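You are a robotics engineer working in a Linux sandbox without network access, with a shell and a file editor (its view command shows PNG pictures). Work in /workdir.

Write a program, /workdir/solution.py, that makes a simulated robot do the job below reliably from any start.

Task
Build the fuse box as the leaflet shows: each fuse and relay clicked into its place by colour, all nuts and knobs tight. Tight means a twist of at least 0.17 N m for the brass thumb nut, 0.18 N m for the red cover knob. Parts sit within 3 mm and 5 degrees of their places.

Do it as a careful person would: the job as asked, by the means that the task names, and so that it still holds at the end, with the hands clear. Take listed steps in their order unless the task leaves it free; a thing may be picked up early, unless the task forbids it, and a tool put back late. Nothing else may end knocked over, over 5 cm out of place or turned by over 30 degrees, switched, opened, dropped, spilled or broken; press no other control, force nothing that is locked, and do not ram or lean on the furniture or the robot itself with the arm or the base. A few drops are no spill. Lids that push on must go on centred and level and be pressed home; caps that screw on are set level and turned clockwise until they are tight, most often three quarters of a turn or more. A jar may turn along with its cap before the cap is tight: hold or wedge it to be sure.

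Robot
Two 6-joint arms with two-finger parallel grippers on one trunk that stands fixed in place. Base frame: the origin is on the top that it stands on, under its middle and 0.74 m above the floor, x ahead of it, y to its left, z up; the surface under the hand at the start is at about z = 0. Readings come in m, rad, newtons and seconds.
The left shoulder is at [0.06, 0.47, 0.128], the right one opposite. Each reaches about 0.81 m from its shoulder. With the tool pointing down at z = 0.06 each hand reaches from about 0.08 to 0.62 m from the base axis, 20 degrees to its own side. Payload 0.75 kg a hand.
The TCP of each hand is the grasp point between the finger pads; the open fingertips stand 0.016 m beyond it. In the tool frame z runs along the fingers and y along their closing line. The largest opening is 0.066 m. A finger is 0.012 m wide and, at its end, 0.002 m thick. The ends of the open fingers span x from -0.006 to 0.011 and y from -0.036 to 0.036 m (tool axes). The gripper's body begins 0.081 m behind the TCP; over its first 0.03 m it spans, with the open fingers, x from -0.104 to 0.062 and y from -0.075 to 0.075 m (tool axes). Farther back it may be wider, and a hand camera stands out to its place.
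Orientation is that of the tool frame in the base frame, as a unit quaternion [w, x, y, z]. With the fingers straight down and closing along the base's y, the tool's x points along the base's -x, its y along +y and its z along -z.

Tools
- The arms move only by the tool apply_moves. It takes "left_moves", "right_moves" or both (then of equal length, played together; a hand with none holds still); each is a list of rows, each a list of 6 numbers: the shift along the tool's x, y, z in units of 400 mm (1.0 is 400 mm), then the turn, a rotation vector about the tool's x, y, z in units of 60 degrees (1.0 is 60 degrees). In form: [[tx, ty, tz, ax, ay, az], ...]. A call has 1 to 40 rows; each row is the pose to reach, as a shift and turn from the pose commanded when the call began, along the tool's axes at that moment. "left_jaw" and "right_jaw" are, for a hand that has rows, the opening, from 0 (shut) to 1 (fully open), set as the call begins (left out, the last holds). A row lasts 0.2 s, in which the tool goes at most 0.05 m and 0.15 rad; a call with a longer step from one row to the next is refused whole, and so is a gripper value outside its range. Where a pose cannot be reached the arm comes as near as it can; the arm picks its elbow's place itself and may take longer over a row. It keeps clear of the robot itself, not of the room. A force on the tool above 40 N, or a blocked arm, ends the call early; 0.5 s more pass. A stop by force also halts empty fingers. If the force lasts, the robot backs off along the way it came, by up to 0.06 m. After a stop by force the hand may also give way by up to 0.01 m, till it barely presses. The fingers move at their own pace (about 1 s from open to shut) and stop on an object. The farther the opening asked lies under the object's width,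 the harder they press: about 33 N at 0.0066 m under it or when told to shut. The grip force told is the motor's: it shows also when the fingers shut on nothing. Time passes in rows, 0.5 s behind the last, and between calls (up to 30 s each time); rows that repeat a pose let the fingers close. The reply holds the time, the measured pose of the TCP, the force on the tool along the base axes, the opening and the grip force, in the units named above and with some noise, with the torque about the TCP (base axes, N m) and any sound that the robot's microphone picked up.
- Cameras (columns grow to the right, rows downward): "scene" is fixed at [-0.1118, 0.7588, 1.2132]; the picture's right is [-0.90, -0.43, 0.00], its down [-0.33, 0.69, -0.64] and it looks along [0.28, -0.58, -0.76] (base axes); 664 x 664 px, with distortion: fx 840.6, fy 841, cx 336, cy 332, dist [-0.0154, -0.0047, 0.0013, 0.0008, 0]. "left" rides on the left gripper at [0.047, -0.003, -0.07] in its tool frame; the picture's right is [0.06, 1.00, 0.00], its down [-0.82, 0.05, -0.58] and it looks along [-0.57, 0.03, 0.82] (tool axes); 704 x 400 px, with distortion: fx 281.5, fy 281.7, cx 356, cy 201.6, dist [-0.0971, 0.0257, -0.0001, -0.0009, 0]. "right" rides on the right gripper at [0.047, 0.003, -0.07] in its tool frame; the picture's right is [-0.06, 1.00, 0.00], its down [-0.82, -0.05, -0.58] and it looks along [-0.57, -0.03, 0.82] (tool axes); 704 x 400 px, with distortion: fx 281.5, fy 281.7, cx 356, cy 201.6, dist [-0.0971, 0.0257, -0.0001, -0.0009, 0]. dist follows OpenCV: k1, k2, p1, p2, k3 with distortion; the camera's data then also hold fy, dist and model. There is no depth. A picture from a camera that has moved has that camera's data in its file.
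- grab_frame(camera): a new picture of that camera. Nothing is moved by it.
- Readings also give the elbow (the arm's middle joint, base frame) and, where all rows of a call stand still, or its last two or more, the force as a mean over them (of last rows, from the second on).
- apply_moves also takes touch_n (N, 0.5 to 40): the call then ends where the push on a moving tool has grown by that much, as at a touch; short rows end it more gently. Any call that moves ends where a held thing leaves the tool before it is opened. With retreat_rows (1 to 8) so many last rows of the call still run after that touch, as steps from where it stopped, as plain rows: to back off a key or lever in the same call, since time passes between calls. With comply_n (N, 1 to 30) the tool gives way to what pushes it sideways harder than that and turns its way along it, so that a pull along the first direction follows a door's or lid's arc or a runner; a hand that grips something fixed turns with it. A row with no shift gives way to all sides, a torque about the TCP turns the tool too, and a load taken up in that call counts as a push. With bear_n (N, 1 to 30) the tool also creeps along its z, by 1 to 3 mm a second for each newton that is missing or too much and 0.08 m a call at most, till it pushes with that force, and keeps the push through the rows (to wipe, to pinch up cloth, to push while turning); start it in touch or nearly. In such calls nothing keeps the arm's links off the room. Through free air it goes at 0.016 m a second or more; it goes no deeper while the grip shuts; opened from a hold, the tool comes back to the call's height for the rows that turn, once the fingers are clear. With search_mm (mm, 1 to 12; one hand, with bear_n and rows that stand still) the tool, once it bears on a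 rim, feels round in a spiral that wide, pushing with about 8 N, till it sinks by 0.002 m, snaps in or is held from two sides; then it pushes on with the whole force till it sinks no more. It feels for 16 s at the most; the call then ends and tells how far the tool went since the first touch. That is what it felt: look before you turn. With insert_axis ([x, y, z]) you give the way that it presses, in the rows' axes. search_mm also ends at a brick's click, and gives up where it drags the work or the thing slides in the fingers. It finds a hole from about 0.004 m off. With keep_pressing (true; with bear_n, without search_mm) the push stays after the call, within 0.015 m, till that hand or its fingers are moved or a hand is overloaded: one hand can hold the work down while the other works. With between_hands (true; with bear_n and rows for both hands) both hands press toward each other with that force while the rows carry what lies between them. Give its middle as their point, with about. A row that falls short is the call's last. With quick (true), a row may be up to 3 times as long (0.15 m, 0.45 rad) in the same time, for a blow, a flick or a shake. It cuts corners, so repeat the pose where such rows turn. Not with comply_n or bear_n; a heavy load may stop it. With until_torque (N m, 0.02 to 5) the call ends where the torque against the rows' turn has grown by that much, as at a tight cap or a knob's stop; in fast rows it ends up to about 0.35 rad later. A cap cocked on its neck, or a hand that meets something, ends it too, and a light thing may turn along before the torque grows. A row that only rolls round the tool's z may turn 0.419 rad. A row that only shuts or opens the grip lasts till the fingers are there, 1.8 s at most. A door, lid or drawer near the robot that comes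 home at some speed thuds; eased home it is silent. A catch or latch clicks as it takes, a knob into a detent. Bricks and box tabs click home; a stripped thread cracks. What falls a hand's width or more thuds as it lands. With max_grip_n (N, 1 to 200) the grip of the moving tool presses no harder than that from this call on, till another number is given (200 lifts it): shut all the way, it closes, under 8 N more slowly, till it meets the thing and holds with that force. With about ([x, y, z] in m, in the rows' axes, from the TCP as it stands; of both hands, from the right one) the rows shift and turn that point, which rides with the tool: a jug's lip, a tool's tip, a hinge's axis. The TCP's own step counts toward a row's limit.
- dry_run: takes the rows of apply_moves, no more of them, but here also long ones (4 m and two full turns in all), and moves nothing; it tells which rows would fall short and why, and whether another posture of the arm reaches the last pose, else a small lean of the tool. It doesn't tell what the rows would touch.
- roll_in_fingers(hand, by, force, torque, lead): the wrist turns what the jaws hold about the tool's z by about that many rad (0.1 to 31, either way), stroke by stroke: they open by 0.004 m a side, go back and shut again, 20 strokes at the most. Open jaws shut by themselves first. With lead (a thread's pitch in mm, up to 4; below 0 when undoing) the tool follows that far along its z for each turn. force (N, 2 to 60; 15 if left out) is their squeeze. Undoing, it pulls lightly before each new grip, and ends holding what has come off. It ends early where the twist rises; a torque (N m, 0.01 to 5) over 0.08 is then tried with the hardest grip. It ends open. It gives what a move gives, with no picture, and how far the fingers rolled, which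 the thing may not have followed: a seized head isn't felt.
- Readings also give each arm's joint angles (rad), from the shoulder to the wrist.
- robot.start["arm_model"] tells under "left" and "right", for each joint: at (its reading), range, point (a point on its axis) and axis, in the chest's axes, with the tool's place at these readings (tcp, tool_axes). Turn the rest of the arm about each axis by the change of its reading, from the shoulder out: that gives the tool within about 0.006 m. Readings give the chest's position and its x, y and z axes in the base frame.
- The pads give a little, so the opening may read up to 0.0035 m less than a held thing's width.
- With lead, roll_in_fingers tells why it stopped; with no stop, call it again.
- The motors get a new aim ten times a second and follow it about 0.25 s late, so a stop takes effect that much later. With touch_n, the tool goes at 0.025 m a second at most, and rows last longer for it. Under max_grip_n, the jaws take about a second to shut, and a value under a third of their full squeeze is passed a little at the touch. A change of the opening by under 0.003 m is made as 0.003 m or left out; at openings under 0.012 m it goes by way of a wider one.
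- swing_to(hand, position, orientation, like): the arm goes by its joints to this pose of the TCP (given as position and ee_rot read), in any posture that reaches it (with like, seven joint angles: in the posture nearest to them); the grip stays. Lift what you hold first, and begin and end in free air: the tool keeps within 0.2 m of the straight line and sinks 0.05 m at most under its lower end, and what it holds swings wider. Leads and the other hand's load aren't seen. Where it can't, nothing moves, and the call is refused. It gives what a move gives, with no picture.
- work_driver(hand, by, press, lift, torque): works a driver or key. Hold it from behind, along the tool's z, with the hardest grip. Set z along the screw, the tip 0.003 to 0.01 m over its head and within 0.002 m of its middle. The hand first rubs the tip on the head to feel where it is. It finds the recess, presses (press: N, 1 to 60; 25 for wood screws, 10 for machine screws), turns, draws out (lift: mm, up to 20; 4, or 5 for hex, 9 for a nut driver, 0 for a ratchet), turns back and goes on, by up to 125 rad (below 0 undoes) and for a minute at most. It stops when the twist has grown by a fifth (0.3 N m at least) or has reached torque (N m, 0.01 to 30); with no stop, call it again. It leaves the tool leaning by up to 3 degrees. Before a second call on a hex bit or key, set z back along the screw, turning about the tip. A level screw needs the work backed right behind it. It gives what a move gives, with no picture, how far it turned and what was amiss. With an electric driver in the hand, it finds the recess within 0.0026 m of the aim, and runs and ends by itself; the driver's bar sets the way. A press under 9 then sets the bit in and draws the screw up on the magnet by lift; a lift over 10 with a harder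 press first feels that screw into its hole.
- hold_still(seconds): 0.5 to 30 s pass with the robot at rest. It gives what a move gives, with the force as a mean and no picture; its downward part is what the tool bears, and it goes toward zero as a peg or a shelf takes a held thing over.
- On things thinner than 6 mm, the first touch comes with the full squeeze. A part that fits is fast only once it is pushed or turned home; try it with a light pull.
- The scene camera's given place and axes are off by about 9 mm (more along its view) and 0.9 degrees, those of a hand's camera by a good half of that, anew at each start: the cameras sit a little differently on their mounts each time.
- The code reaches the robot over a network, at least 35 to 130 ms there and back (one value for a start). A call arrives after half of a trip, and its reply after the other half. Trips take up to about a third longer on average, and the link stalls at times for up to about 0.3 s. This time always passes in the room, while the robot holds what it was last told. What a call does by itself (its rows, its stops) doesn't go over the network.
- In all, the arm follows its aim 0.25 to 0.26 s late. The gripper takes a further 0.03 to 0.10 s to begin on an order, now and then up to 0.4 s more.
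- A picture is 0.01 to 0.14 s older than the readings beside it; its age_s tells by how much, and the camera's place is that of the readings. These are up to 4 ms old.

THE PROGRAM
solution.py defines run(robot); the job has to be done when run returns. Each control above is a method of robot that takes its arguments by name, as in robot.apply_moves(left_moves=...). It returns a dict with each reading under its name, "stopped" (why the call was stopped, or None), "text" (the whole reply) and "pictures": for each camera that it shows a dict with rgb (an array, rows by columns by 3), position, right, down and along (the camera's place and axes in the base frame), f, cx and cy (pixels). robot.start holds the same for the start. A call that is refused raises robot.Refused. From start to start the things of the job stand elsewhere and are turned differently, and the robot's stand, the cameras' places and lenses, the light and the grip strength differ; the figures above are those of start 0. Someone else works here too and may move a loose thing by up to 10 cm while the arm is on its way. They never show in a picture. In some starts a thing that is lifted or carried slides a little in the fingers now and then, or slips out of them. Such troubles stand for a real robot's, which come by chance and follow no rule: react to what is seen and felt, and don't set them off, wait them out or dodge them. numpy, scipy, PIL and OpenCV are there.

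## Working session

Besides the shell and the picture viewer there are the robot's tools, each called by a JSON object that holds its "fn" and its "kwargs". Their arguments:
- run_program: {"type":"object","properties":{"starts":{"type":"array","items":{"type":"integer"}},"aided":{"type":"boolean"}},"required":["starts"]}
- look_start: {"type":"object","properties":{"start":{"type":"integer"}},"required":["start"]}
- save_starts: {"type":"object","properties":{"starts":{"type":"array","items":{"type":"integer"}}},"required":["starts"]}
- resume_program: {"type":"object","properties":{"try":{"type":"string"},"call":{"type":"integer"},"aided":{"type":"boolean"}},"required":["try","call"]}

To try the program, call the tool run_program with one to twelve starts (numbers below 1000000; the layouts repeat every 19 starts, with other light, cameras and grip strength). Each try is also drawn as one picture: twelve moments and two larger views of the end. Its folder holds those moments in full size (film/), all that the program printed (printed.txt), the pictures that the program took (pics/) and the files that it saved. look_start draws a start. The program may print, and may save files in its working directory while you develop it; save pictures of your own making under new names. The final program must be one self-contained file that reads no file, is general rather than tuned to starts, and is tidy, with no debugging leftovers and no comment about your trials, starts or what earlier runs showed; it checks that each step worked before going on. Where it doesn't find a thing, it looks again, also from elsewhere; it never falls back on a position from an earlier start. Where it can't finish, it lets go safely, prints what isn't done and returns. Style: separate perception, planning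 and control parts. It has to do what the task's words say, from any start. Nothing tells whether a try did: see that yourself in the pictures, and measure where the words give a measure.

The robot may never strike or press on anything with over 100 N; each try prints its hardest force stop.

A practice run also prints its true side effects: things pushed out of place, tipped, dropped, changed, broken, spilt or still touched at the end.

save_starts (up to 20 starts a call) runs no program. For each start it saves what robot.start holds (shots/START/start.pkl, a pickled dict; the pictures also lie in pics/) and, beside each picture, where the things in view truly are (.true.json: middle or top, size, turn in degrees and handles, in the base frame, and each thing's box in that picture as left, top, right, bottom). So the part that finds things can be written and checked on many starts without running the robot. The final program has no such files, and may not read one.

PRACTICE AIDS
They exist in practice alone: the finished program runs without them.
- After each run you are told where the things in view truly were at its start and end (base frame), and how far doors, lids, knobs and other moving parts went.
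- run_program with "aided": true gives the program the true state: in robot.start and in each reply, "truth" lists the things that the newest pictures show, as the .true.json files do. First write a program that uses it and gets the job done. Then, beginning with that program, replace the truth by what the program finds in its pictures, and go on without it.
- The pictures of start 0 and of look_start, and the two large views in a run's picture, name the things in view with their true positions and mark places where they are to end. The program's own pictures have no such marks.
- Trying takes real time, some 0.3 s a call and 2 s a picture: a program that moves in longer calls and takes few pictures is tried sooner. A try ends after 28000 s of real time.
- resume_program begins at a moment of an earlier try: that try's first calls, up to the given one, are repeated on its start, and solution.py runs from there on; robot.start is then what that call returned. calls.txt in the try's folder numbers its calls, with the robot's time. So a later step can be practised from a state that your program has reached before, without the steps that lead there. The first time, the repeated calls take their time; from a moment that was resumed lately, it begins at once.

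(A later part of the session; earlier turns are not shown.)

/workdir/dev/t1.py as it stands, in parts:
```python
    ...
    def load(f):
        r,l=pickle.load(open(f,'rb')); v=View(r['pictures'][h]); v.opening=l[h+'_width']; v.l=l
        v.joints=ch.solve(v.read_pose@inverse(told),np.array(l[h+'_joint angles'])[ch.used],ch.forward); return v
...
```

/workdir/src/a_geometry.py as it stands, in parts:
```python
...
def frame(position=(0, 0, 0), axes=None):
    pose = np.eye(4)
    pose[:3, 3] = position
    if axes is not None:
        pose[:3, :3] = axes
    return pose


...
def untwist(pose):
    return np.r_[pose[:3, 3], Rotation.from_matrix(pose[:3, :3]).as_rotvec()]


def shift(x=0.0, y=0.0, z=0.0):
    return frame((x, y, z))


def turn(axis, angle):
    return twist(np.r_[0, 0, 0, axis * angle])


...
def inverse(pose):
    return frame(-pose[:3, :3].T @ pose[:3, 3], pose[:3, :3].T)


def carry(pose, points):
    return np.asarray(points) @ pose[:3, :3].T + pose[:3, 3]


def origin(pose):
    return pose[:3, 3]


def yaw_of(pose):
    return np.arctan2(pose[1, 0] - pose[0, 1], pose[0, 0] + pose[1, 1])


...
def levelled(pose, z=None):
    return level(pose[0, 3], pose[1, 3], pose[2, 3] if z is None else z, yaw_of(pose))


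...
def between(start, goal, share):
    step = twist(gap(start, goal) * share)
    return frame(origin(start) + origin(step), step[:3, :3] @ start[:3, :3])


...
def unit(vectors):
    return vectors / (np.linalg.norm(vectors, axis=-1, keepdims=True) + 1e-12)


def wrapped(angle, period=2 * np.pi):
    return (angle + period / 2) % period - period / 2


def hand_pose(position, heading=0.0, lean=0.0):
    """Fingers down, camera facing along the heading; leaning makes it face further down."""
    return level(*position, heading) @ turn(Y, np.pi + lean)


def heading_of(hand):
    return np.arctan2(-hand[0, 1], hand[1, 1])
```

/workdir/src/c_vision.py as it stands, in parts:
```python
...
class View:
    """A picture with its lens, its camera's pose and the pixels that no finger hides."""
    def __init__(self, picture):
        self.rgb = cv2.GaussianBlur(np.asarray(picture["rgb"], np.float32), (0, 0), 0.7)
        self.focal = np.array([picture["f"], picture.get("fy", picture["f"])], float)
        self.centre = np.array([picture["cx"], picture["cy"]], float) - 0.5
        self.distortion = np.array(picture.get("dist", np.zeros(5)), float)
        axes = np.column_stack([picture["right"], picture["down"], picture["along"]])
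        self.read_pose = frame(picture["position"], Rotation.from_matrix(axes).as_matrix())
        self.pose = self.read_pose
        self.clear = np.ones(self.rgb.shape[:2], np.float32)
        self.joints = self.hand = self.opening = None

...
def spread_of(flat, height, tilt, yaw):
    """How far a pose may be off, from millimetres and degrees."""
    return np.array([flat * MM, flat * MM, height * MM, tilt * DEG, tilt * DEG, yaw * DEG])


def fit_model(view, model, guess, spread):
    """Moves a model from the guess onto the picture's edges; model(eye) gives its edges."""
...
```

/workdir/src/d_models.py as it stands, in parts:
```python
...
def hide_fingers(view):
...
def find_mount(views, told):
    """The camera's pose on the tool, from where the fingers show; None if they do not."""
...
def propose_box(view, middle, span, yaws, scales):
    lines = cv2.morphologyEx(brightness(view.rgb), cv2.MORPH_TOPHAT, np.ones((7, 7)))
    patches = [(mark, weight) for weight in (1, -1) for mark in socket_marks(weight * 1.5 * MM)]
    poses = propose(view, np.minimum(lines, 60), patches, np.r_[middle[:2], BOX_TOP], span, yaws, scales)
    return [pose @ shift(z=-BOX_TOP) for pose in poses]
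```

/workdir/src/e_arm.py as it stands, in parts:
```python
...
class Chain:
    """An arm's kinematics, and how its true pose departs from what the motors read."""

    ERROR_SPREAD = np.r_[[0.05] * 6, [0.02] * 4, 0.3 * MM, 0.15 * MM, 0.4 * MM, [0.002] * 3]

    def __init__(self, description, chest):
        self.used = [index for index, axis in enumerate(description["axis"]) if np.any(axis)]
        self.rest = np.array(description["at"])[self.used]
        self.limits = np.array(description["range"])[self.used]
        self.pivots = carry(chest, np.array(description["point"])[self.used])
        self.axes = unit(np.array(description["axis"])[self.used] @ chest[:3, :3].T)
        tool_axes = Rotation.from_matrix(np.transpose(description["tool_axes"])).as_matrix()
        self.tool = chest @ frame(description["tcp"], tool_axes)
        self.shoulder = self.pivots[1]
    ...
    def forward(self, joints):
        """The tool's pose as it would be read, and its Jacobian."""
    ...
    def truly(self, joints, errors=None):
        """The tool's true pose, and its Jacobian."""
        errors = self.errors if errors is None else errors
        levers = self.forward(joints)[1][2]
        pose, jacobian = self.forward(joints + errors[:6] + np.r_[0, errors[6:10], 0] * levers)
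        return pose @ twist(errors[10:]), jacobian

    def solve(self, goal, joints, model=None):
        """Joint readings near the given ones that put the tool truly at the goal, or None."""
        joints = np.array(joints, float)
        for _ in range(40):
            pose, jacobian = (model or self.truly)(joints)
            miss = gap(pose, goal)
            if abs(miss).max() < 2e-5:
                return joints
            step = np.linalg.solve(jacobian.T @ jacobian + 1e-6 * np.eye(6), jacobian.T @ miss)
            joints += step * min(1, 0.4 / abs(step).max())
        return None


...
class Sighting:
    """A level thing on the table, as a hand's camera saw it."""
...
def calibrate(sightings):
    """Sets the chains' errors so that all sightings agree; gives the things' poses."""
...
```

View /workdir/start0/pics/000_scene.png

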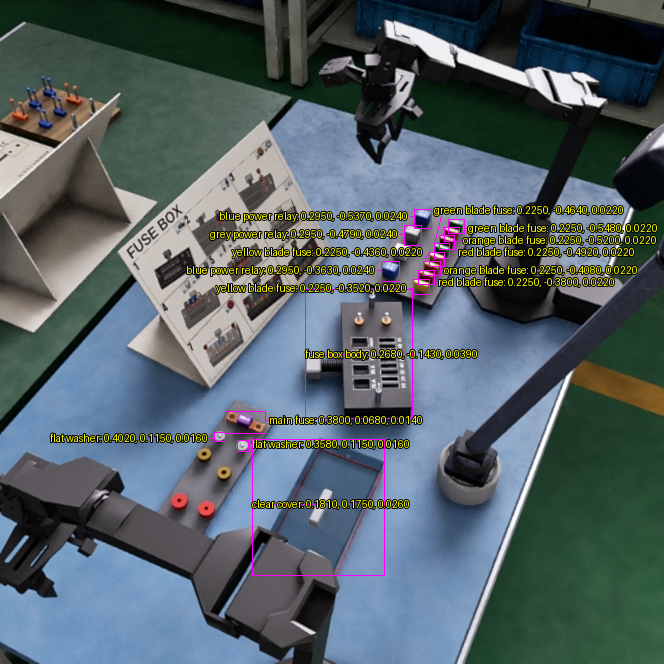

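```bash
cd /workdir; cat shots/1/pics/000_scene.true.json | python3 -c "
import json,sys
d=json.load(sys.stdin)
for k,v in d.items():
    if k!='things': print(k,v)
for t in d['things']: print({k:v for k,v in t.items() if k!='box'})
"; ls runs/004_start1 runs/004_start16 | head -150 | tr '\n' ' '; cat dev/pk.py
```

```text
time_s 0.0
{'name': 'fuse box body', 'centre': [0.247, -0.114, 0.039], 'size': [0.248, 0.184, 0.079], 'yaw': -93.0, 'tilt': 0, 'foot_top_z': [0.0, 0.079]}
{'name': 'main fuse', 'centre': [0.375, 0.067, 0.014], 'size': [0.019, 0.07, 0.016], 'yaw': -90.0, 'tilt': 0, 'foot_top_z': [0.006, 0.022]}
{'name': 'flat washer', 'centre': [0.368, 0.134, 0.007], 'size': [0.019, 0.019, 0.002], 'yaw': -88.0, 'tilt': 0, 'foot_top_z': [0.006, 0.009]}
{'name': 'flat washer', 'centre': [0.404, 0.127, 0.012], 'size': [0.019, 0.019, 0.002], 'yaw': -87.0, 'tilt': 34, 'foot_top_z': [0.005, 0.02]}
{'name': 'clear cover', 'centre': [0.151, 0.178, 0.026], 'size': [0.248, 0.116, 0.053], 'yaw': -103.0, 'tilt': 0, 'foot_top_z': [0.0, 0.053]}
{'name': 'red blade fuse', 'centre': [0.225, -0.492, 0.022], 'size': [0.009, 0.029, 0.033], 'yaw': -90.0, 'tilt': 0, 'foot_top_z': [0.005, 0.038]}
{'name': 'yellow blade fuse', 'centre': [0.225, -0.352, 0.022], 'size': [0.009, 0.029, 0.033], 'yaw': -90.0, 'tilt': 0, 'foot_top_z': [0.005, 0.038]}
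{'name': 'green blade fuse', 'centre': [0.225, -0.548, 0.022], 'size': [0.009, 0.029, 0.033], 'yaw': -90.0, 'tilt': 0, 'foot_top_z': [0.005, 0.038]}
{'name': 'orange blade fuse', 'centre': [0.225, -0.408, 0.022], 'size': [0.009, 0.029, 0.033], 'yaw': -90.0, 'tilt': 0, 'foot_top_z': [0.005, 0.038]}
{'name': 'yellow blade fuse', 'centre': [0.225, -0.436, 0.022], 'size': [0.009, 0.029, 0.033], 'yaw': -90.0, 'tilt': 0, 'foot_top_z': [0.005, 0.038]}
{'name': 'red blade fuse', 'centre': [0.225, -0.38, 0.022], 'size': [0.009, 0.029, 0.033], 'yaw': -90.0, 'tilt': 0, 'foot_top_z': [0.005, 0.038]}
{'name': 'orange blade fuse', 'centre': [0.225, -0.52, 0.022], 'size': [0.009, 0.029, 0.033], 'yaw': -90.0, 'tilt': 0, 'foot_top_z': [0.005, 0.038]}
{'name': 'green blade fuse', 'centre': [0.225, -0.464, 0.022], 'size': [0.009, 0.029, 0.033], 'yaw': -90.0, 'tilt': 0, 'foot_top_z': [0.005, 0.038]}
{'name': 'grey power relay', 'centre': [0.295, -0.479, 0.024], 'size': [0.022, 0.028, 0.037], 'yaw': -90.0, 'tilt': 0, 'foot_top_z': [0.005, 0.042]}
{'name': 'blue power relay', 'centre': [0.295, -0.363, 0.024], 'size': [0.022, 0.028, 0.037], 'yaw': -90.0, 'tilt': 0, 'foot_top_z': [0.005, 0.042]}
{'name': 'blue power relay', 'centre': [0.295, -0.537, 0.024], 'size': [0.022, 0.028, 0.037], 'yaw': -90.0, 'tilt': 0, 'foot_top_z': [0.005, 0.042]}
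runs/004_start1: 000_jawR.pkl 001_jawR.pkl 002_jawR.pkl 003_jawR.pkl 004_box.pkl 005_box.pkl 006_box.pkl 007_box.pkl 008_box.pkl 009_box.pkl 010_box.pkl 011_box.pkl 012_box.pkl 013_box.pkl 014_box.pkl 015_box.pkl 016_box.pkl 017_box.pkl 018_box.pkl 019_box.pkl 020_box.pkl 021_rack.pkl 022_rack.pkl 023_rack.pkl 024_rack.pkl 025_rack.pkl 026_rack.pkl 027_rack.pkl 028_rack.pkl 029_rack.pkl 030_rack.pkl 031_tray.pkl 032_tray.pkl 033_tray.pkl 034_tray.pkl 035_tray.pkl 036_tray.pkl 037_tray.pkl 038_tray.pkl 039_tray.pkl 040_cover.pkl 041_cover.pkl 042_cover.pkl 043_cover.pkl 044_cover.pkl 045_cover.pkl 046_cover.pkl 047_cover.pkl 048_cover.pkl 049_jawL.pkl 050_jawL.pkl 051_jawL.pkl 052_jawL.pkl calls.txt film film.png log.pkl log.txt log2.pkl pics printed.txt solution.py  runs/004_start16: 000_jawR.pkl 001_jawR.pkl 002_jawR.pkl 003_jawR.pkl 004_box.pkl 005_box.pkl 006_box.pkl 007_box.pkl 008_box.pkl 009_box.pkl 010_box.pkl 011_box.pkl 012_box.pkl 013_box.pkl 014_box.pkl 015_box.pkl 016_box.pkl 017_box.pkl 018_box.pkl 019_box.pkl 020_box.pkl 021_rack.pkl 022_rack.pkl 023_rack.pkl 024_rack.pkl 025_rack.pkl 026_rack.pkl 027_rack.pkl 028_rack.pkl 029_rack.pkl 030_rack.pkl 031_tray.pkl 032_tray.pkl 033_tray.pkl 034_tray.pkl 035_tray.pkl 036_tray.pkl 037_tray.pkl 038_tray.pkl 039_tray.pkl 040_cover.pkl 041_cover.pkl 042_cover.pkl 043_cover.pkl 044_cover.pkl 045_cover.pkl 046_cover.pkl 047_cover.pkl 048_cover.pkl 049_jawL.pkl 050_jawL.pkl 051_jawL.pkl 052_jawL.pkl calls.txt film film.png log.pkl log.txt log2.pkl pics printed.txt solution.py import sys, cv2, numpy as np, pickle
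out,cols,scale=sys.argv[1],int(sys.argv[2]),float(sys.argv[3])
ims=[]
for f in sys.argv[4:]:
    r,l=pickle.load(open(f,'rb'))
    im=list(r['pictures'].values())[0]['rgb'][::-1,::-1,::-1].copy()
    im=cv2.resize(im,None,fx=scale,fy=scale,interpolation=cv2.INTER_CUBIC if scale>1 else cv2.INTER_AREA)
    cv2.putText(im,f.split('/')[-1],(5,15),0,0.5,(0,255,255),1)
    ims.append(im)
while len(ims)%cols: ims.append(np.zeros_like(ims[0]))
cv2.imwrite(out,np.vstack([np.hstack(ims[k:k+cols]) for k in range(0,len(ims),cols)]))
```

```bash
cd /workdir; python3 dev/pk.py tmp/a.png 2 1 runs/004_start1/0{32,35,37,41,44,23,26,08}_*.pkl
```

```text
(no output)
```

View /workdir/tmp/a.png

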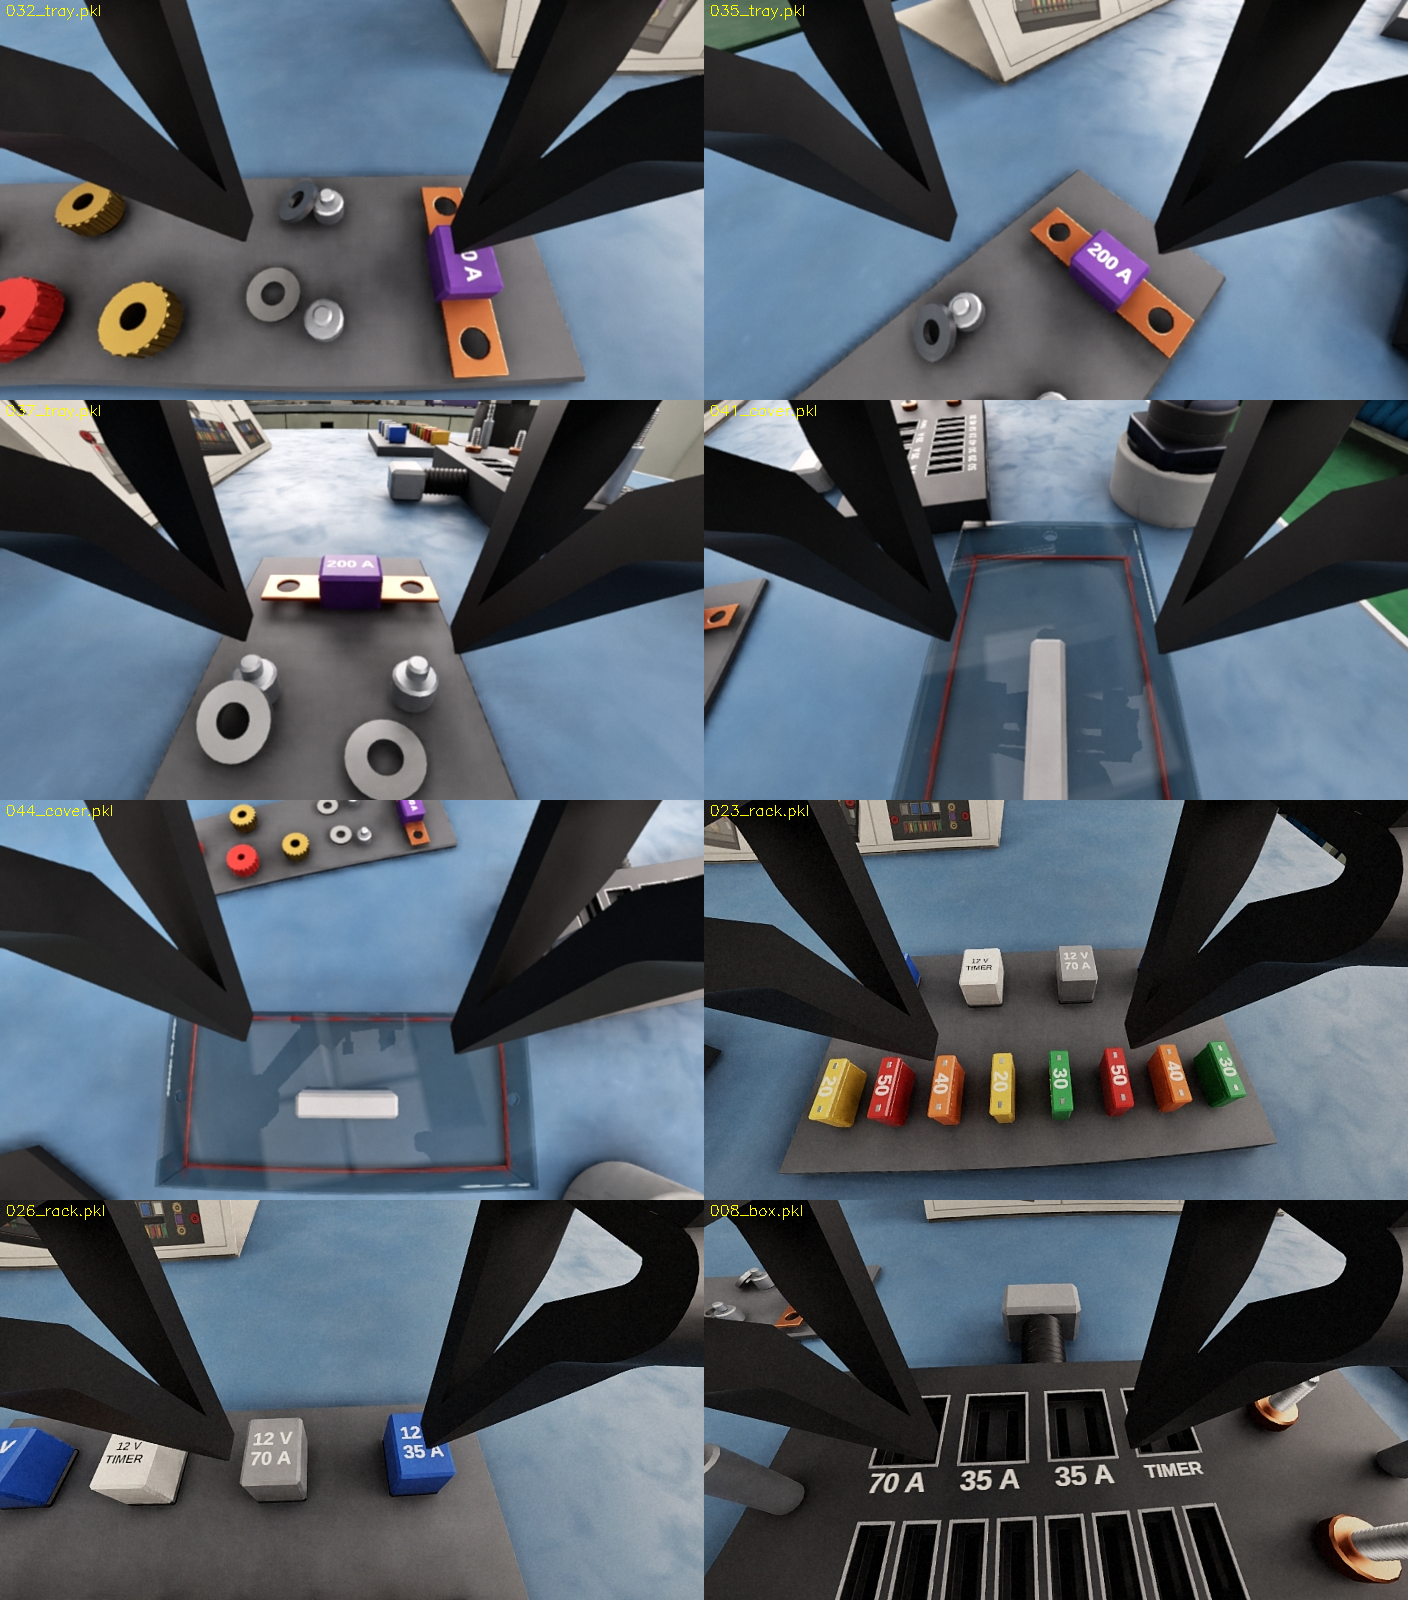

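```bash
cd /workdir; df -h . | tail -1; head -5 runs/004_start1/calls.txt; ls runs/004_start1/pics | head -5; du -sh runs/004_start1/pics; cat runs/004_start1/pics/$(ls runs/004_start1/pics | grep json | sed -n 5p); python3 - <<'E'
import pickle,numpy as np
d=pickle.load(open('shots/1/start.pkl','rb'))
print(d.keys()); 
for h in ('left','right'):
    print({k:v for k,v in d['arm_model'][h].items()})
for s in range(0,19,3):
    d=pickle.load(open(f'shots/{s}/start.pkl','rb')); print(d['chest position'],d['chest axes'],d['left_position'],d['right_position'])
E
tail -30 runs/005_start1/log.txt | cut -c1-330
```

```text
/dev/vda        252G  1.9G   80G   3% /
1 2.4 s swing_to
2 3.6 s swing_to
3 4.5 s apply_moves
4 5.3 s apply_moves
5 6.2 s apply_moves
000_left.json
000_left.png
000_right.json
000_right.png
000_scene.json
22M	runs/004_start1/pics
{"position": [0.2807, -0.5952, 0.2013], "right": [0.0557, 0.9984, -0.015], "down": [0.9648, -0.0499, 0.258], "along": [0.2569, -0.0288, -0.966], "f": 281.5, "cx": 356.0, "cy": 201.6, "fy": 281.7, "dist": [-0.0971, 0.0257, -0.0001, -0.0009, 0], "model": "radial", "age_s": 0.041}dict_keys(['stopped', 'text', 'time', 'left_position', 'left_ee_rot', 'left_contact_force', 'left_moment', 'left_width', 'left_grip_force', 'left_joint angles', 'left_elbow', 'right_position', 'right_ee_rot', 'right_contact_force', 'right_moment', 'right_width', 'right_grip_force', 'right_joint angles', 'right_elbow', 'chest position', 'chest axes', 'pictures', 'arm_model'])
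{'at': [1.11823, 0.74857, 0.0, 0.44454, 0.00017, 1.96664, 1.11369], 'range': [[-3.05433, 3.05433], [-1.81514, 1.22173], [0.0, 0.0], [0.03491, 3.10669], [-3.05433, 3.05433], [-1.8326, 2.19911], [-3.05433, 3.05433]], 'point': [[0.06, 0.47, -0.048], [0.06, 0.47, 0.0], [0.06, 0.47, 0.0], [0.1684, 0.2471, 0.1793], [0.2496, 0.0799, 0.2531], [0.2903, -0.0037, 0.2899], [0.2894, -0.0019, 0.1852]], 'axis': [[0.0, 0.0, -1.0], [0.8993, 0.4372, 0.0], [0.0, 0.0, 0.0], [0.8993, 0.4372, 0.0], [-0.4064, 0.8359, -0.3688], [0.8994, 0.4372, -0.0001], [0.008, -0.0163, 0.9998]], 'slides': [False, False, False, False, False, False, False], 'tcp': [0.2888, -0.0004, 0.0902], 'tool_axes': [[-1.0, 0.0038, 0.0073], [0.0039, 0.9999, 0.0162], [-0.0072, 0.0163, -0.9998]]}
{'at': [0.01414, -0.17767, 0.0, 1.72072, -0.0014, 1.61094, 0.01169], 'range': [[-3.05433, 3.05433], [-1.81514, 1.22173], [0.0, 0.0], [0.03491, 3.10669], [-3.05433, 3.05433], [-1.8326, 2.19911], [-3.05433, 3.05433]], 'point': [[0.06, -0.47, -0.048], [0.06, -0.47, 0.0], [0.06, -0.47, 0.0], [0.0656, -0.4699, 0.3058], [0.2655, -0.4671, 0.3114], [0.3654, -0.4657, 0.3142], [0.3641, -0.4659, 0.2094]], 'axis': [[0.0, 0.0, 1.0], [-0.0141, 0.9999, 0.0], [0.0, 0.0, 0.0], [-0.0141, 0.9999, 0.0], [0.9995, 0.0141, 0.0278], [-0.014, 0.9999, -0.0014], [-0.0123, -0.0016, -0.9999]], 'slides': [False, False, False, False, False, False, False], 'tcp': [0.363, -0.466, 0.1144], 'tool_axes': [[-0.9999, -0.0016, 0.0116], [-0.0016, 1.0, -0.0016], [-0.0115, -0.0016, -0.9999]]}
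[0.0, 0.0002, 0.1281] [[1.0, -0.0002, 0.0], [0.0002, 1.0, 0.0], [0.0, 0.0, 1.0]] [0.3958, 0.4694, 0.2038] [0.3127, -0.3413, 0.3404]
[-0.0001, 0.0001, 0.1281] [[1.0, -0.0002, 0.0], [0.0002, 1.0, 0.0], [0.0, 0.0, 1.0]] [0.3965, 0.4709, 0.2795] [0.3901, -0.4247, 0.2855]
[0.0, -0.0, 0.1282] [[1.0, -0.0002, 0.0], [0.0002, 1.0, 0.0], [0.0, 0.0, 1.0]] [0.2885, -0.0068, 0.2128] [0.3443, -0.4385, 0.3231]
[0.0001, -0.0, 0.1282] [[1.0, 0.0, 0.0], [0.0, 1.0, 0.0], [0.0, 0.0, 1.0]] [0.3489, 0.0477, 0.2179] [0.2748, -0.2228, 0.3022]
[0.0, 0.0002, 0.1281] [[1.0, -0.0002, 0.0], [0.0002, 1.0, 0.0], [0.0, 0.0, 1.0]] [0.2888, -0.0054, 0.2182] [0.3329, -0.4263, 0.322]
[0.0001, 0.0001, 0.128] [[1.0, 0.0, 0.0], [0.0, 1.0, 0.0], [0.0, 0.0, 1.0]] [0.3951, 0.4697, 0.2034] [0.2853, -0.3064, 0.3399]
[0.0002, 0.0001, 0.1278] [[1.0, -0.0002, 0.0], [0.0002, 1.0, 0.0], [0.0, 0.0, 1.0]] [0.397, 0.4695, 0.2824] [0.3526, -0.3657, 0.2878]
still 202.2 [ 421.1 -602.    16. ] [ 419.7 -601.    36. ] [-6.0, 2.2, 13.7] None {'stops so far': '1, the hardest at 50 N'}
search 219.0 [ 421.1 -601.8   16.1] [ 419.7 -601.    36. ] [8.7, -4.4, 11.2] None {'the right tool went since the first touch': [0.0, 0.0002, 0.0001], 'stops so far': '1, the hardest at 50 N'}
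still 220.1 [ 421.1 -601.8   16.1] [ 419.7 -601.    36. ] [9.5, -3.2, 10.9] None {'stops so far': '1, the hardest at 50 N'}
up 221.1 [ 409.1 -597.    31.2] [ 419.7 -601.    66. ] [0.8, -0.7, -5.4] None {'stops so far': '1, the hardest at 50 N'}
roll 223.3 [ 409.5 -597.3   31.9] [ 419.7 -601.    66. ] [1.9, -1.1, -4.5] the jaws are shut, and hold nothing {'stops so far': '1, the hardest at 50 N', 'fingers rolled': 0.0, 'strokes': 0}
time: 223.3
left_position: [0.2889, -0.0007, 0.2186]
left_ee_rot: [-0.003, 0.002, 1.0, 0.005]
left_contact_force: [0.3, 0.8, 1.0]
left_mean force: [-0.12, -0.06, -0.14]
left_moment: [-0.03, -0.01, 0.01]
left_width: 0.066
left_grip_force: 0.0
left_joint angles: [1.117, 0.74, 0.0, 0.459, 0.002, 1.957, 1.114]
left_elbow: [0.1678, 0.2492, 0.3088]
right_position: [0.4095, -0.5973, 0.0319]
right_ee_rot: [-0.007, 0.004, 1.0, 0.001]
right_contact_force: [1.9, -1.1, -4.5]
right_mean force: [1.26, -0.54, -4.85]
right_moment: [-0.1, -0.14, 0.04]
right_width: 0.0
right_grip_force: 0.0
right_joint angles: [-0.347, 0.243, 0.0, 1.944, -0.003, 0.97, -0.339]
right_elbow: [0.1819, -0.5141, 0.4051]
chest position: [-0.0001, -0.0, 0.128]
chest axes: [[1.0, 0.0, 0.0], [0.0, 1.0, 0.0], [0.0, 0.0, 1.0]]
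stops so far: 1, the hardest at 50 N
fingers rolled: 0.0
strokes: 0
stopped: the jaws are shut, and hold nothing
```

```bash
cd /workdir; python3 - <<'E'
import re
p='src/e_arm.py'; s=open(p).read()
s=s.replace('''    def solve(self, goal, joints, model=None):
        """Joint readings near the given ones that put the tool truly at the goal, or None."""
        joints = np.array(joints, float)
        for _ in range(40):
            pose, jacobian = (model or self.truly)(joints)
            miss = gap(pose, goal)
            if abs(miss).max() < 2e-5:
                return joints
            step = np.linalg.solve(jacobian.T @ jacobian + 1e-6 * np.eye(6), jacobian.T @ miss)
            joints += step * min(1, 0.4 / abs(step).max())
        return None
''','''    def refined(self, joints, read_pose):
        """The coarse joint readings, sharpened by the reading of the tool's pose."""
        pose, jacobian = self.forward(joints)
        weights = np.repeat([5.0, 0.8], 3)
        rows = np.vstack([jacobian * weights[:, None], np.eye(6)])
        misses = np.r_[gap(pose, read_pose) * weights, np.zeros(6)]
        return joints + np.linalg.lstsq(rows, misses, rcond=None)[0]

    def bearing(self, position):
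        return np.arctan2(position[1] - self.shoulder[1], position[0] - self.shoulder[0])

    def wound_heading(self, hand):
        """The hand's heading, counted without passing the wrist's end stop."""
        bearing = self.bearing(origin(hand))
        return bearing + wrapped(heading_of(hand) - bearing)

    def solve(self, goal, joints=None):
        """Joint readings that put the tool truly at the goal, or None."""
        if joints is None:
            bearing, sense = self.bearing(origin(goal)), self.axes[0, 2]
            joints = [sense * bearing, 0.1, 1.6, 0, 1.4, sense * (bearing - self.wound_heading(goal))]
        joints = np.array(joints, float)
        for _ in range(30):
            pose, jacobian = self.truly(joints)
            miss = gap(pose, goal)
            if abs(miss).max() < 2e-5:
                return joints
            step = np.linalg.solve(jacobian.T @ jacobian + 1e-6 * np.eye(6), jacobian.T @ miss)
            joints += step * min(1, 0.4 / abs(step).max())
        return None

    def ease(self, goal):
        """How far the joints stay from their ends and the elbow from straight; < 0 out of reach."""
        joints = self.solve(goal)
        if joints is None:
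            return -1.0
        room = np.minimum(joints - self.limits[:, 0], self.limits[:, 1] - joints)
        return float((room - [0.1, 0.1, 0.35, 0.1, 0.05, 0.1]).min())

    def lag(self, joints):
        """By how much each joint sags under the arm's weight, and trails from friction."""
        levers = -self.forward(joints)[1][2]
        upper, fore, hand = levers[1] - levers[2], levers[2] - levers[4], levers[4]
        sag = [0, 47 * upper + 36 * fore + 8 * hand - 1, 29 * fore + 7 * hand,
               51 * levers[3], 25 * hand, 0]
        friction = [2, 5.5 + 30 * max(upper, 0), 7.5, 2.7, 4, 2.6]
        return np.array(sag) / 1000, np.array(friction) / 1000

    def strain(self, joints, force):
        """How far beyond their readings the joints must aim for the tool to exert a force."""
        return self.forward(joints)[1][:3].T @ force / self.STIFFNESS
''')
s=s.replace('''[0.002] * 3]
''','''[0.002] * 3]
    STIFFNESS = np.array([100, 300, 350, 60, 100, 10])  # N m / rad
''')
open(p,'w').write(s)
E
cat > src/f_control.py <<'E'
# ======================================================================================
# Control
# ======================================================================================

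ROW_UNITS = np.repeat([0.4, 60 * DEG], 3)
ROW_LIMITS = 0.049, 0.147
ROW_TIME = 0.2
ROWS_PER_CALL = 40


class Setback(Exception):
    """A step did not go as planned."""


def reading_of(reply, side):
    w, x, y, z = reply[side + "_ee_rot"]
    return frame(reply[side + "_position"], Rotation.from_quat([x, y, z, w]).as_matrix())


def steps_for(start, goal, length, angle):
    difference = gap(start, goal)
    return max(np.linalg.norm(difference[:3]) / length, np.linalg.norm(difference[3:]) / angle)


class Arm:
    """Moves one arm in true coordinates and takes pictures with its camera."""

    def __init__(self, robot, side):
        start = robot.start
        chest = frame(start["chest position"], np.transpose(start["chest axes"]))
        self.robot, self.side = robot, side
        self.chain = Chain(start["arm_model"][side], chest)
        self.read(start)
        self.commanded = self.reading
        self.mount = inverse(self.reading) @ View(start["pictures"][side]).pose

    def read(self, reply):
        self.reply, self.reading = reply, reading_of(reply, self.side)
        angles = np.array(reply[self.side + "_joint angles"])[self.chain.used]
        self.joints = self.chain.refined(angles, self.reading)
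        self.opening = reply[self.side + "_width"]
        self.stopped = reply["stopped"]

    @property
    def pose(self):
        return self.chain.truly(self.joints)[0]

    def look(self):
        view = View(self.robot.grab_frame(camera=self.side)["pictures"][self.side])
        view.joints, view.opening = self.joints, self.opening
        self.orient(view)
        keep(self, view)  #DEV
        return view

    def orient(self, view):
        """Sets a picture's pose by the present calibration."""
        view.hand = self.chain.truly(view.joints)[0]
        view.pose = view.hand @ self.mount
        hide_fingers(view)

    def swing(self, joints=None):
        """Goes to these joint readings through free air; the commanded pose is known after it."""
        joints = self.joints if joints is None else joints
        aim = self.chain.forward(joints - self.chain.lag(joints)[0])[0]
        x, y, z, w = Rotation.from_matrix(aim[:3, :3]).as_quat().tolist()
        posture = np.zeros(7)
        posture[self.chain.used] = joints
        self.read(self.robot.swing_to(hand=self.side, position=origin(aim).tolist(),
                                      orientation=[w, x, y, z], like=posture.tolist()))
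        self.commanded = aim

    def send(self, aims, opening=None, **options):
        """Plays poses to the motors; gives False if the robot stopped on the way."""
        rows = [self.commanded]
        for aim in aims:
            start, count = rows[-1], int(steps_for(rows[-1], aim, *ROW_LIMITS)) + 1
            rows += [between(start, aim, (index + 1) / count) for index in range(count)]
        if opening is not None:
            options[self.side + "_jaw"] = float(np.clip(opening / WIDEST, 0, 1))
        for first in range(1, len(rows), ROWS_PER_CALL):
            batch = rows[first:first + ROWS_PER_CALL]
            options[self.side + "_moves"] = [
                (untwist(inverse(self.commanded) @ row) / ROW_UNITS).tolist() for row in batch]
            self.read(self.robot.apply_moves(**options))
            self.commanded = batch[-1]
            if self.stopped:
                self.commanded = self.reading
                return False
        return True

    def track(self, goals, speed):
        """Joint readings along straight lines through the goals, easing off at the end."""
        poses = [self.pose]
        for goal in goals:
            start = poses[-1]
            swivel = self.chain.wound_heading(goal) - self.chain.wound_heading(start)
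            unturned = frame(origin(goal), turn(Z, -swivel)[:3, :3] @ goal[:3, :3])
            count = int(np.hypot(steps_for(start, unturned, speed * ROW_TIME, 0.12), swivel / 0.13)) + 1
            for share in np.arange(1, count + 1) / count:
                pose = between(start, unturned, share)
                poses.append(frame(origin(pose), turn(Z, swivel * share)[:3, :3] @ pose[:3, :3]))
        poses[-1:] = [between(poses[-2], poses[-1], share) for share in (0.6, 0.9, 1)]
        path = [self.joints]
        for pose in poses[1:]:
            path.append(self.chain.solve(pose, path[-1]))
            if path[-1] is None:
                raise Setback("it is out of the arm's reach")
        return path

    def move(self, *goals, speed=0.16, opening=None, push=0.0, **options):
        """Follows straight lines, aiming ahead of sag and friction; ends pushing down so hard."""
        path, aims, sense = self.track(goals, speed), [], np.zeros(6)
        for index, joints in enumerate(path[1:]):
            sag, friction = self.chain.lag(joints)
            sense = np.clip(sense + (joints - path[index]) / 0.0008, -1, 1)
            aims.append(joints - sag + friction * sense)
        aims += aims[-1:] * 2
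        if push:
            strain = self.chain.strain(joints, -push * Z)
            strain += friction * np.clip(strain / 0.002, -1, 1)
            aims += [joints - sag + strain * share for share in (0.5, 0.7, 0.85, 1, 1)]
        else:
            aims.append(joints - sag)
        arrived = self.send([self.chain.forward(aim)[0] for aim in aims], opening, **options)
        moved(self, path, sense, goals[-1], push)  #DEV
        return arrived

    def settle(self, goal, within=0.6 * MM, point=FINGERTIP, tries=5):
        """Corrects the pose until a point that rides with the tool is where it should be."""
        for _ in range(tries):
            if np.linalg.norm((carry(self.pose, point) - carry(goal, point)) * [1, 1, 0.5]) < within:
                return
            self.move(goal)

    def open_to(self, opening, **options):
        self.send([self.commanded] * 2, opening, **options)


E
sed -i 's/        self.read_pose = frame(picture\["position"\], Rotation.from_matrix(axes).as_matrix())/        self.pose = frame(picture["position"], Rotation.from_matrix(axes).as_matrix())/; /self.pose = self.read_pose/d' src/c_vision.py
cat > dev/hooks.py <<'E'
import sys, pickle, time, os, traceback
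np.set_printoptions(precision=2, suppress=True, linewidth=200)
DEV = dict(log=None, calls=0, pics=0, views=[], moves=[], time=0)
def P6(p): return np.r_[origin(p)*1000, np.degrees(untwist(inverse(levelled(p))@p)[3:5]), np.degrees(yaw_of(p))].round(1)
def note(*a):
    if DEV['log'] is None: DEV['log'] = open('log.txt', 'w', buffering=1)
    print(f"[{DEV['calls']}|p{DEV['pics']}|{DEV['time']:.0f}s]", *a, file=DEV['log'])
def keep(arm, view):
    view.index = DEV['pics']
    with open('views.pkl', 'ab') as f: pickle.dump(dict(index=DEV['pics'], side=arm.side, joints=view.joints, opening=view.opening, hand=view.hand, pose=view.pose, mount=arm.mount, call=DEV['calls']), f)
def moved(arm, path, sense, goal, push):
    with open('moves.pkl', 'ab') as f: pickle.dump(dict(side=arm.side, start=path[0], goal=path[-1], sense=sense, got=arm.joints, miss=gap(goal, arm.pose), push=push, call=DEV['calls'], J=arm.chain.forward(path[-1])[1], n=len(path)), f)
KNOWN = ('left', 'right_', 'chest', 'text', 'time', 'stopped', 'truth', 'pictures', 'stops so far', 'arm_model')
class Spy:
    def __init__(s, robot): s._r = robot; s.start = robot.start; s.Refused = robot.Refused; s.truth = robot.start.get('truth')
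    def __reduce__(s): return (str, ('robot',))
    def __getattr__(s, name):
        def call(**kw):
            try: r = getattr(s._r, name)(**kw)
            except s.Refused as e: note('REFUSED', name, e); raise
            DEV['calls'] += 1; DEV['time'] = r.get('time', DEV['time'])
            if r.get('pictures'): DEV['pics'] += 1
            if r.get('truth'): s.truth = r['truth']
            extra = {k: v for k, v in r.items() if not k.startswith(KNOWN)}
            if extra or r.get('stopped'): note('   <', name, r.get('stopped'), extra)
            return r
        return call
def checkpoint(job, name):
    pickle.dump(job, open(f"cp_{DEV['calls']}.pkl", 'wb')); note('CHECKPOINT', DEV['calls'], name)
E
cat > dev/build.sh <<'E'
#!/bin/sh
# build.sh [script]: with a script, a practice build; without, the final file
cd /workdir
if [ -n "$1" ]; then cat src/*.py dev/hooks.py "$@" > solution.py
else cat src/*.py | grep -v '#DEV' > solution.py; fi
python3 -m py_compile solution.py
E
chmod +x dev/build.sh
mkdir -p exp; cat > exp/e1.py <<'E'
def aim_at(point, heading, lean, distance, mount, beside=0.0):
    """hand pose whose camera sees the point between the fingertips"""
    hand = hand_pose((0, 0, 0), heading, lean)
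    ray = unit(np.array([0.0, 0, 0.016]) - origin(mount))
    return shift(*(np.array(point) - carry(hand, origin(mount) + ray * distance))) @ hand
def run(robot):
    robot = Spy(robot); L, R = Arm(robot, 'left'), Arm(robot, 'right')
    for a, y in ((L, 0.5), (R, -0.45)):
        a.swing(a.chain.solve(hand_pose((0.33, y, 0.2), 0, 0.35)))
    for a, y in ((L, 0.52), (R, -0.62)):
        a.move(hand_pose((0.3, y, 0.13), 0, 0.35)); vs = [a.look()]
        a.move(hand_pose((0.32, y, 0.13), 0.3, 0.35), opening=0.03); vs.append(a.look())
        a.move(hand_pose((0.3, y, 0.15), -0.3, 0.35), opening=0.066); vs.append(a.look())
        m = find_mount(vs, a.mount); note(a.side, untwist(inverse(a.mount) @ m) * 1000, origin(m)*1000); a.mount = m
    S = []
    def first(a, pose):
        a.move(pose); v = a.look()
        ft = max((fit_model(v, box_model, p, spread_of(2, 6, 3, 2)) for p in propose_box(v, np.array([0.23, -0.11]), 0.2, np.arange(-135, -44, 3) * DEG, (0.9, 0.95, 1, 1.05, 1.1))), key=lambda f: f.matched)
        note('first', P6(ft.pose), ft.matched, ft.share)
        S.append(Sighting(a.chain, v.joints, 'box', inverse(v.hand) @ ft.pose, ft.covariance)); return calibrate(S)['box']
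    def see(a, B, local, heading, lean, dist):
        g = aim_at(carry(B, local), heading, lean, dist, a.mount)
        if a.chain.ease(g) < 0: note('skip', heading, lean); return B
        a.move(g); v = a.look(); ft = fit_model(v, box_model, B, spread_of(4, 4, 1.5, 1.5))
        note('see', P6(ft.pose), round(ft.matched), round(ft.share, 2), 'tcp', origin(a.pose) * 1000, gap(g, a.pose) * 1000)
        if ft.share > 0.7: S.append(Sighting(a.chain, v.joints, 'box', inverse(v.hand) @ ft.pose, ft.covariance))
        return calibrate(S)['box']
    R.move(hand_pose((0.3, -0.4, 0.22), 0.8, 0.35))
    B = first(R, hand_pose((0.23, -0.17, 0.22), 90 * DEG, 0.35))
    for h, ln, d in ((90, 20, .24), (20, 25, .22), (-50, 10, .23), (0, 0, .21), (90, 0, .21), (150, 0, .21), (180, 20, .2)):
        B = see(R, B, np.array([-0.02, 0, 0.03]), h * DEG, ln * DEG, d)
    note(R.chain.errors * 1000, calibrate.last.std())
    def shot(a, p, h, ln, d, tag):
        g = aim_at(p, h * DEG, ln * DEG, d, a.mount)
        if a.chain.ease(g) < 0: note('skip', tag, h, ln); return
        a.move(g); a.look(); note(tag, h, ln, origin(a.pose) * 1000, gap(g, a.pose) * 1000)
    for h, ln, d in ((180, 0, .17), (90, 0, .17), (45, -15, .2), (0, 0, .17), (-60, 0, .17), (0, 25, .165)):
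        shot(R, carry(B, [0.07, 0, 0.03]), h, ln, d, 'studs')
    T = {t['name']: t for t in (robot.start['truth']['things'] if isinstance(robot.start['truth'], dict) else robot.start['truth'])}
    off = T['grey power relay']['centre'][1] + 0.479
    R.move(hand_pose((0.3, -0.4 + off, 0.16), 0, 0))
    for x, y, h, ln, d in ((.26, -.45, 0, 20, .26), (.26, -.45, 90, 20, .26), (.26, -.45, -90, 20, .26), (.26, -.4, 0, 0, .17), (.26, -.5, 0, 0, .17), (.225, -.52, 90, 0, .15), (.295, -.5, 90, 0, .15), (.26, -.38, 90, 0, .15)):
        shot(R, [x, y + off, 0.02], h, ln, d, 'rack')
    R.move(hand_pose((0.3, -0.5, 0.2), 0, 0))
    L.move(hand_pose((0.3, 0.3, 0.22), -0.8, 0.2))
    B = first(L, hand_pose((0.23, 0.02, 0.2), -90 * DEG, 0.0))
    for h, ln, d in ((-90, -10, .24), (-50, -10, .24), (-130, -10, .24), (-90, -20, .26), (-90, 0, .22)):
        B = see(L, B, np.array([-0.04, 0, 0.03]), h * DEG, ln * DEG, d)
    c = T['clear cover']['centre']
    for h, ln, d in ((-90, 20, .26), (-150, 20, .24), (0, 20, .24), (60, 0, .22), (-90, 0, .15)):
        shot(L, [c[0], c[1], 0.04], h, ln, d, 'cover')
    L.move(hand_pose((0.3, 0.2, 0.16), -1, 0))
    for y, h, ln, d in ((.16, -90, 20, .26), (.16, 0, 20, .24), (.16, 80, 0, .24), (.07, 0, 0, .15), (.07, -90, 0, .15), (.115, -45, 20, .135), (.115, -135, 0, .15), (.18, -90, 0, .15), (.18, 0, 20, .135), (.24, 0, 0, .15), (.24, -90, 20, .135), (.2, -90, -20, .19)):
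        shot(L, [0.38, y + off, 0.01], h, ln, d, 'tray')
    L.move(hand_pose((0.3, 0.4, 0.2), 0, 0))
    pickle.dump((L.chain.__dict__, R.chain.__dict__, L.mount, R.mount, B), open('cal.pkl', 'wb'))
    note(L.chain.errors * 1000, calibrate.last.std())
E
python3 - <<'E'
import json
for s in range(19):
    T={t['name']:t for t in json.load(open(f'/workdir/shots/{s}/pics/000_scene.true.json'))['things']}
    b=T['fuse box body'];c=T['clear cover'];m=T.get('main fuse')
    print(s,b['centre'][:2],b['yaw'],c['centre'][:2],c['yaw'],m and m['centre'][:2],m and m['yaw'],'grey power relay' in T and round(T['grey power relay']['centre'][1]+.479,3), [(t['centre'],t['tilt']) for t in json.load(open(f'/workdir/shots/{s}/pics/000_scene.true.json'))['things'] if 'washer' in t['name']])
E
dev/build.sh exp/e1.py
```

```text
0 [0.268, -0.143] -63.0 [0.181, 0.175] -88.0 [0.38, 0.068] -89.0 0.0 [([0.358, 0.115, 0.016], 0), ([0.402, 0.115, 0.016], 0)]
1 [0.247, -0.114] -93.0 [0.151, 0.178] -103.0 [0.375, 0.067] -90.0 0.0 [([0.368, 0.134, 0.007], 0), ([0.404, 0.127, 0.012], 34)]
2 [0.182, -0.123] -77.0 [0.127, 0.221] -73.0 [0.384, 0.112] -80.0 0.05 [([0.356, 0.153, 0.012], 37), ([0.404, 0.184, 0.007], 0)]
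3 [0.33, -0.132] -101.0 [0.197, 0.176] -85.0 [0.385, 0.059] -92.0 0.0 [([0.358, 0.095, 0.007], 0), ([0.397, 0.096, 0.007], 0)]
4 [0.199, -0.106] -70.0 [0.127, 0.205] -122.0 [0.381, 0.119] -90.0 0.05 [([0.358, 0.165, 0.016], 0), ([0.402, 0.165, 0.016], 0)]
5 [0.22, -0.151] -97.0 [0.192, 0.201] -105.0 [0.378, 0.078] -88.0 0.0 [([0.349, 0.155, 0.007], 0), ([0.414, 0.13, 0.007], 0)]
6 [0.327, -0.153] -93.0 [0.195, 0.195] -70.0 [0.38, 0.06] -90.0 0.0 [([0.36, 0.101, 0.012], 31), ([0.412, 0.13, 0.007], 0)]
7 [0.27, -0.063] -90.0 [0.245, 0.252] -86.0 [0.375, 0.171] -87.0 0.1 [([0.358, 0.215, 0.016], 0), ([0.402, 0.215, 0.016], 0)]
8 [0.329, -0.138] -77.0 [0.196, 0.165] -99.0 [0.38, 0.06] -90.0 0.0 [([0.368, 0.098, 0.007], 0), ([0.402, 0.115, 0.016], 0)]
9 [0.242, -0.075] -80.0 [0.208, 0.225] -84.0 [0.376, 0.168] -88.0 0.1 [([0.358, 0.215, 0.016], 0), ([0.402, 0.215, 0.016], 0)]
10 [0.261, -0.068] -80.0 [0.234, 0.228] -103.0 [0.381, 0.172] -79.0 0.1 [([0.358, 0.215, 0.016], 0), ([0.402, 0.215, 0.016], 0)]
11 [0.213, -0.14] -102.0 [0.152, 0.156] -82.0 [0.375, 0.079] -88.0 0.0 [([0.354, 0.127, 0.012], 35), ([0.402, 0.115, 0.016], 0)]
12 [0.23, -0.068] -81.0 [0.137, 0.225] -111.0 [0.385, 0.123] -100.0 0.05 [([0.358, 0.165, 0.016], 0), ([0.402, 0.165, 0.016], 0)]
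13 [0.329, -0.042] -94.0 [0.217, 0.257] -79.0 [0.383, 0.173] -97.0 0.1 [([0.358, 0.215, 0.016], 0), ([0.402, 0.215, 0.016], 0)]
14 [0.247, -0.135] -75.0 [0.174, 0.167] -102.0 [0.38, 0.069] -97.0 0.0 [([0.358, 0.115, 0.016], 0), ([0.402, 0.115, 0.016], 0)]
15 [0.317, -0.143] -115.0 [0.23, 0.197] -75.0 [0.385, 0.067] -82.0 0.0 [([0.358, 0.115, 0.016], 0), ([0.402, 0.115, 0.016], 0)]
16 [0.31, -0.124] -83.0 [0.172, 0.186] -107.0 [0.377, 0.073] -87.0 0.0 [([0.35, 0.129, 0.007], 0), ([0.408, 0.13, 0.007], 0)]
17 [0.297, -0.072] -84.0 [0.234, 0.246] -87.0 [0.38, 0.166] -88.0 0.1 [([0.358, 0.231, 0.007], 0), ([0.402, 0.215, 0.016], 0)]
18 [0.314, -0.179] -105.0 [0.178, 0.168] -61.0 [0.38, 0.059] -87.0 0.0 [([0.352, 0.098, 0.007], 0), ([0.402, 0.115, 0.016], 0)]
```

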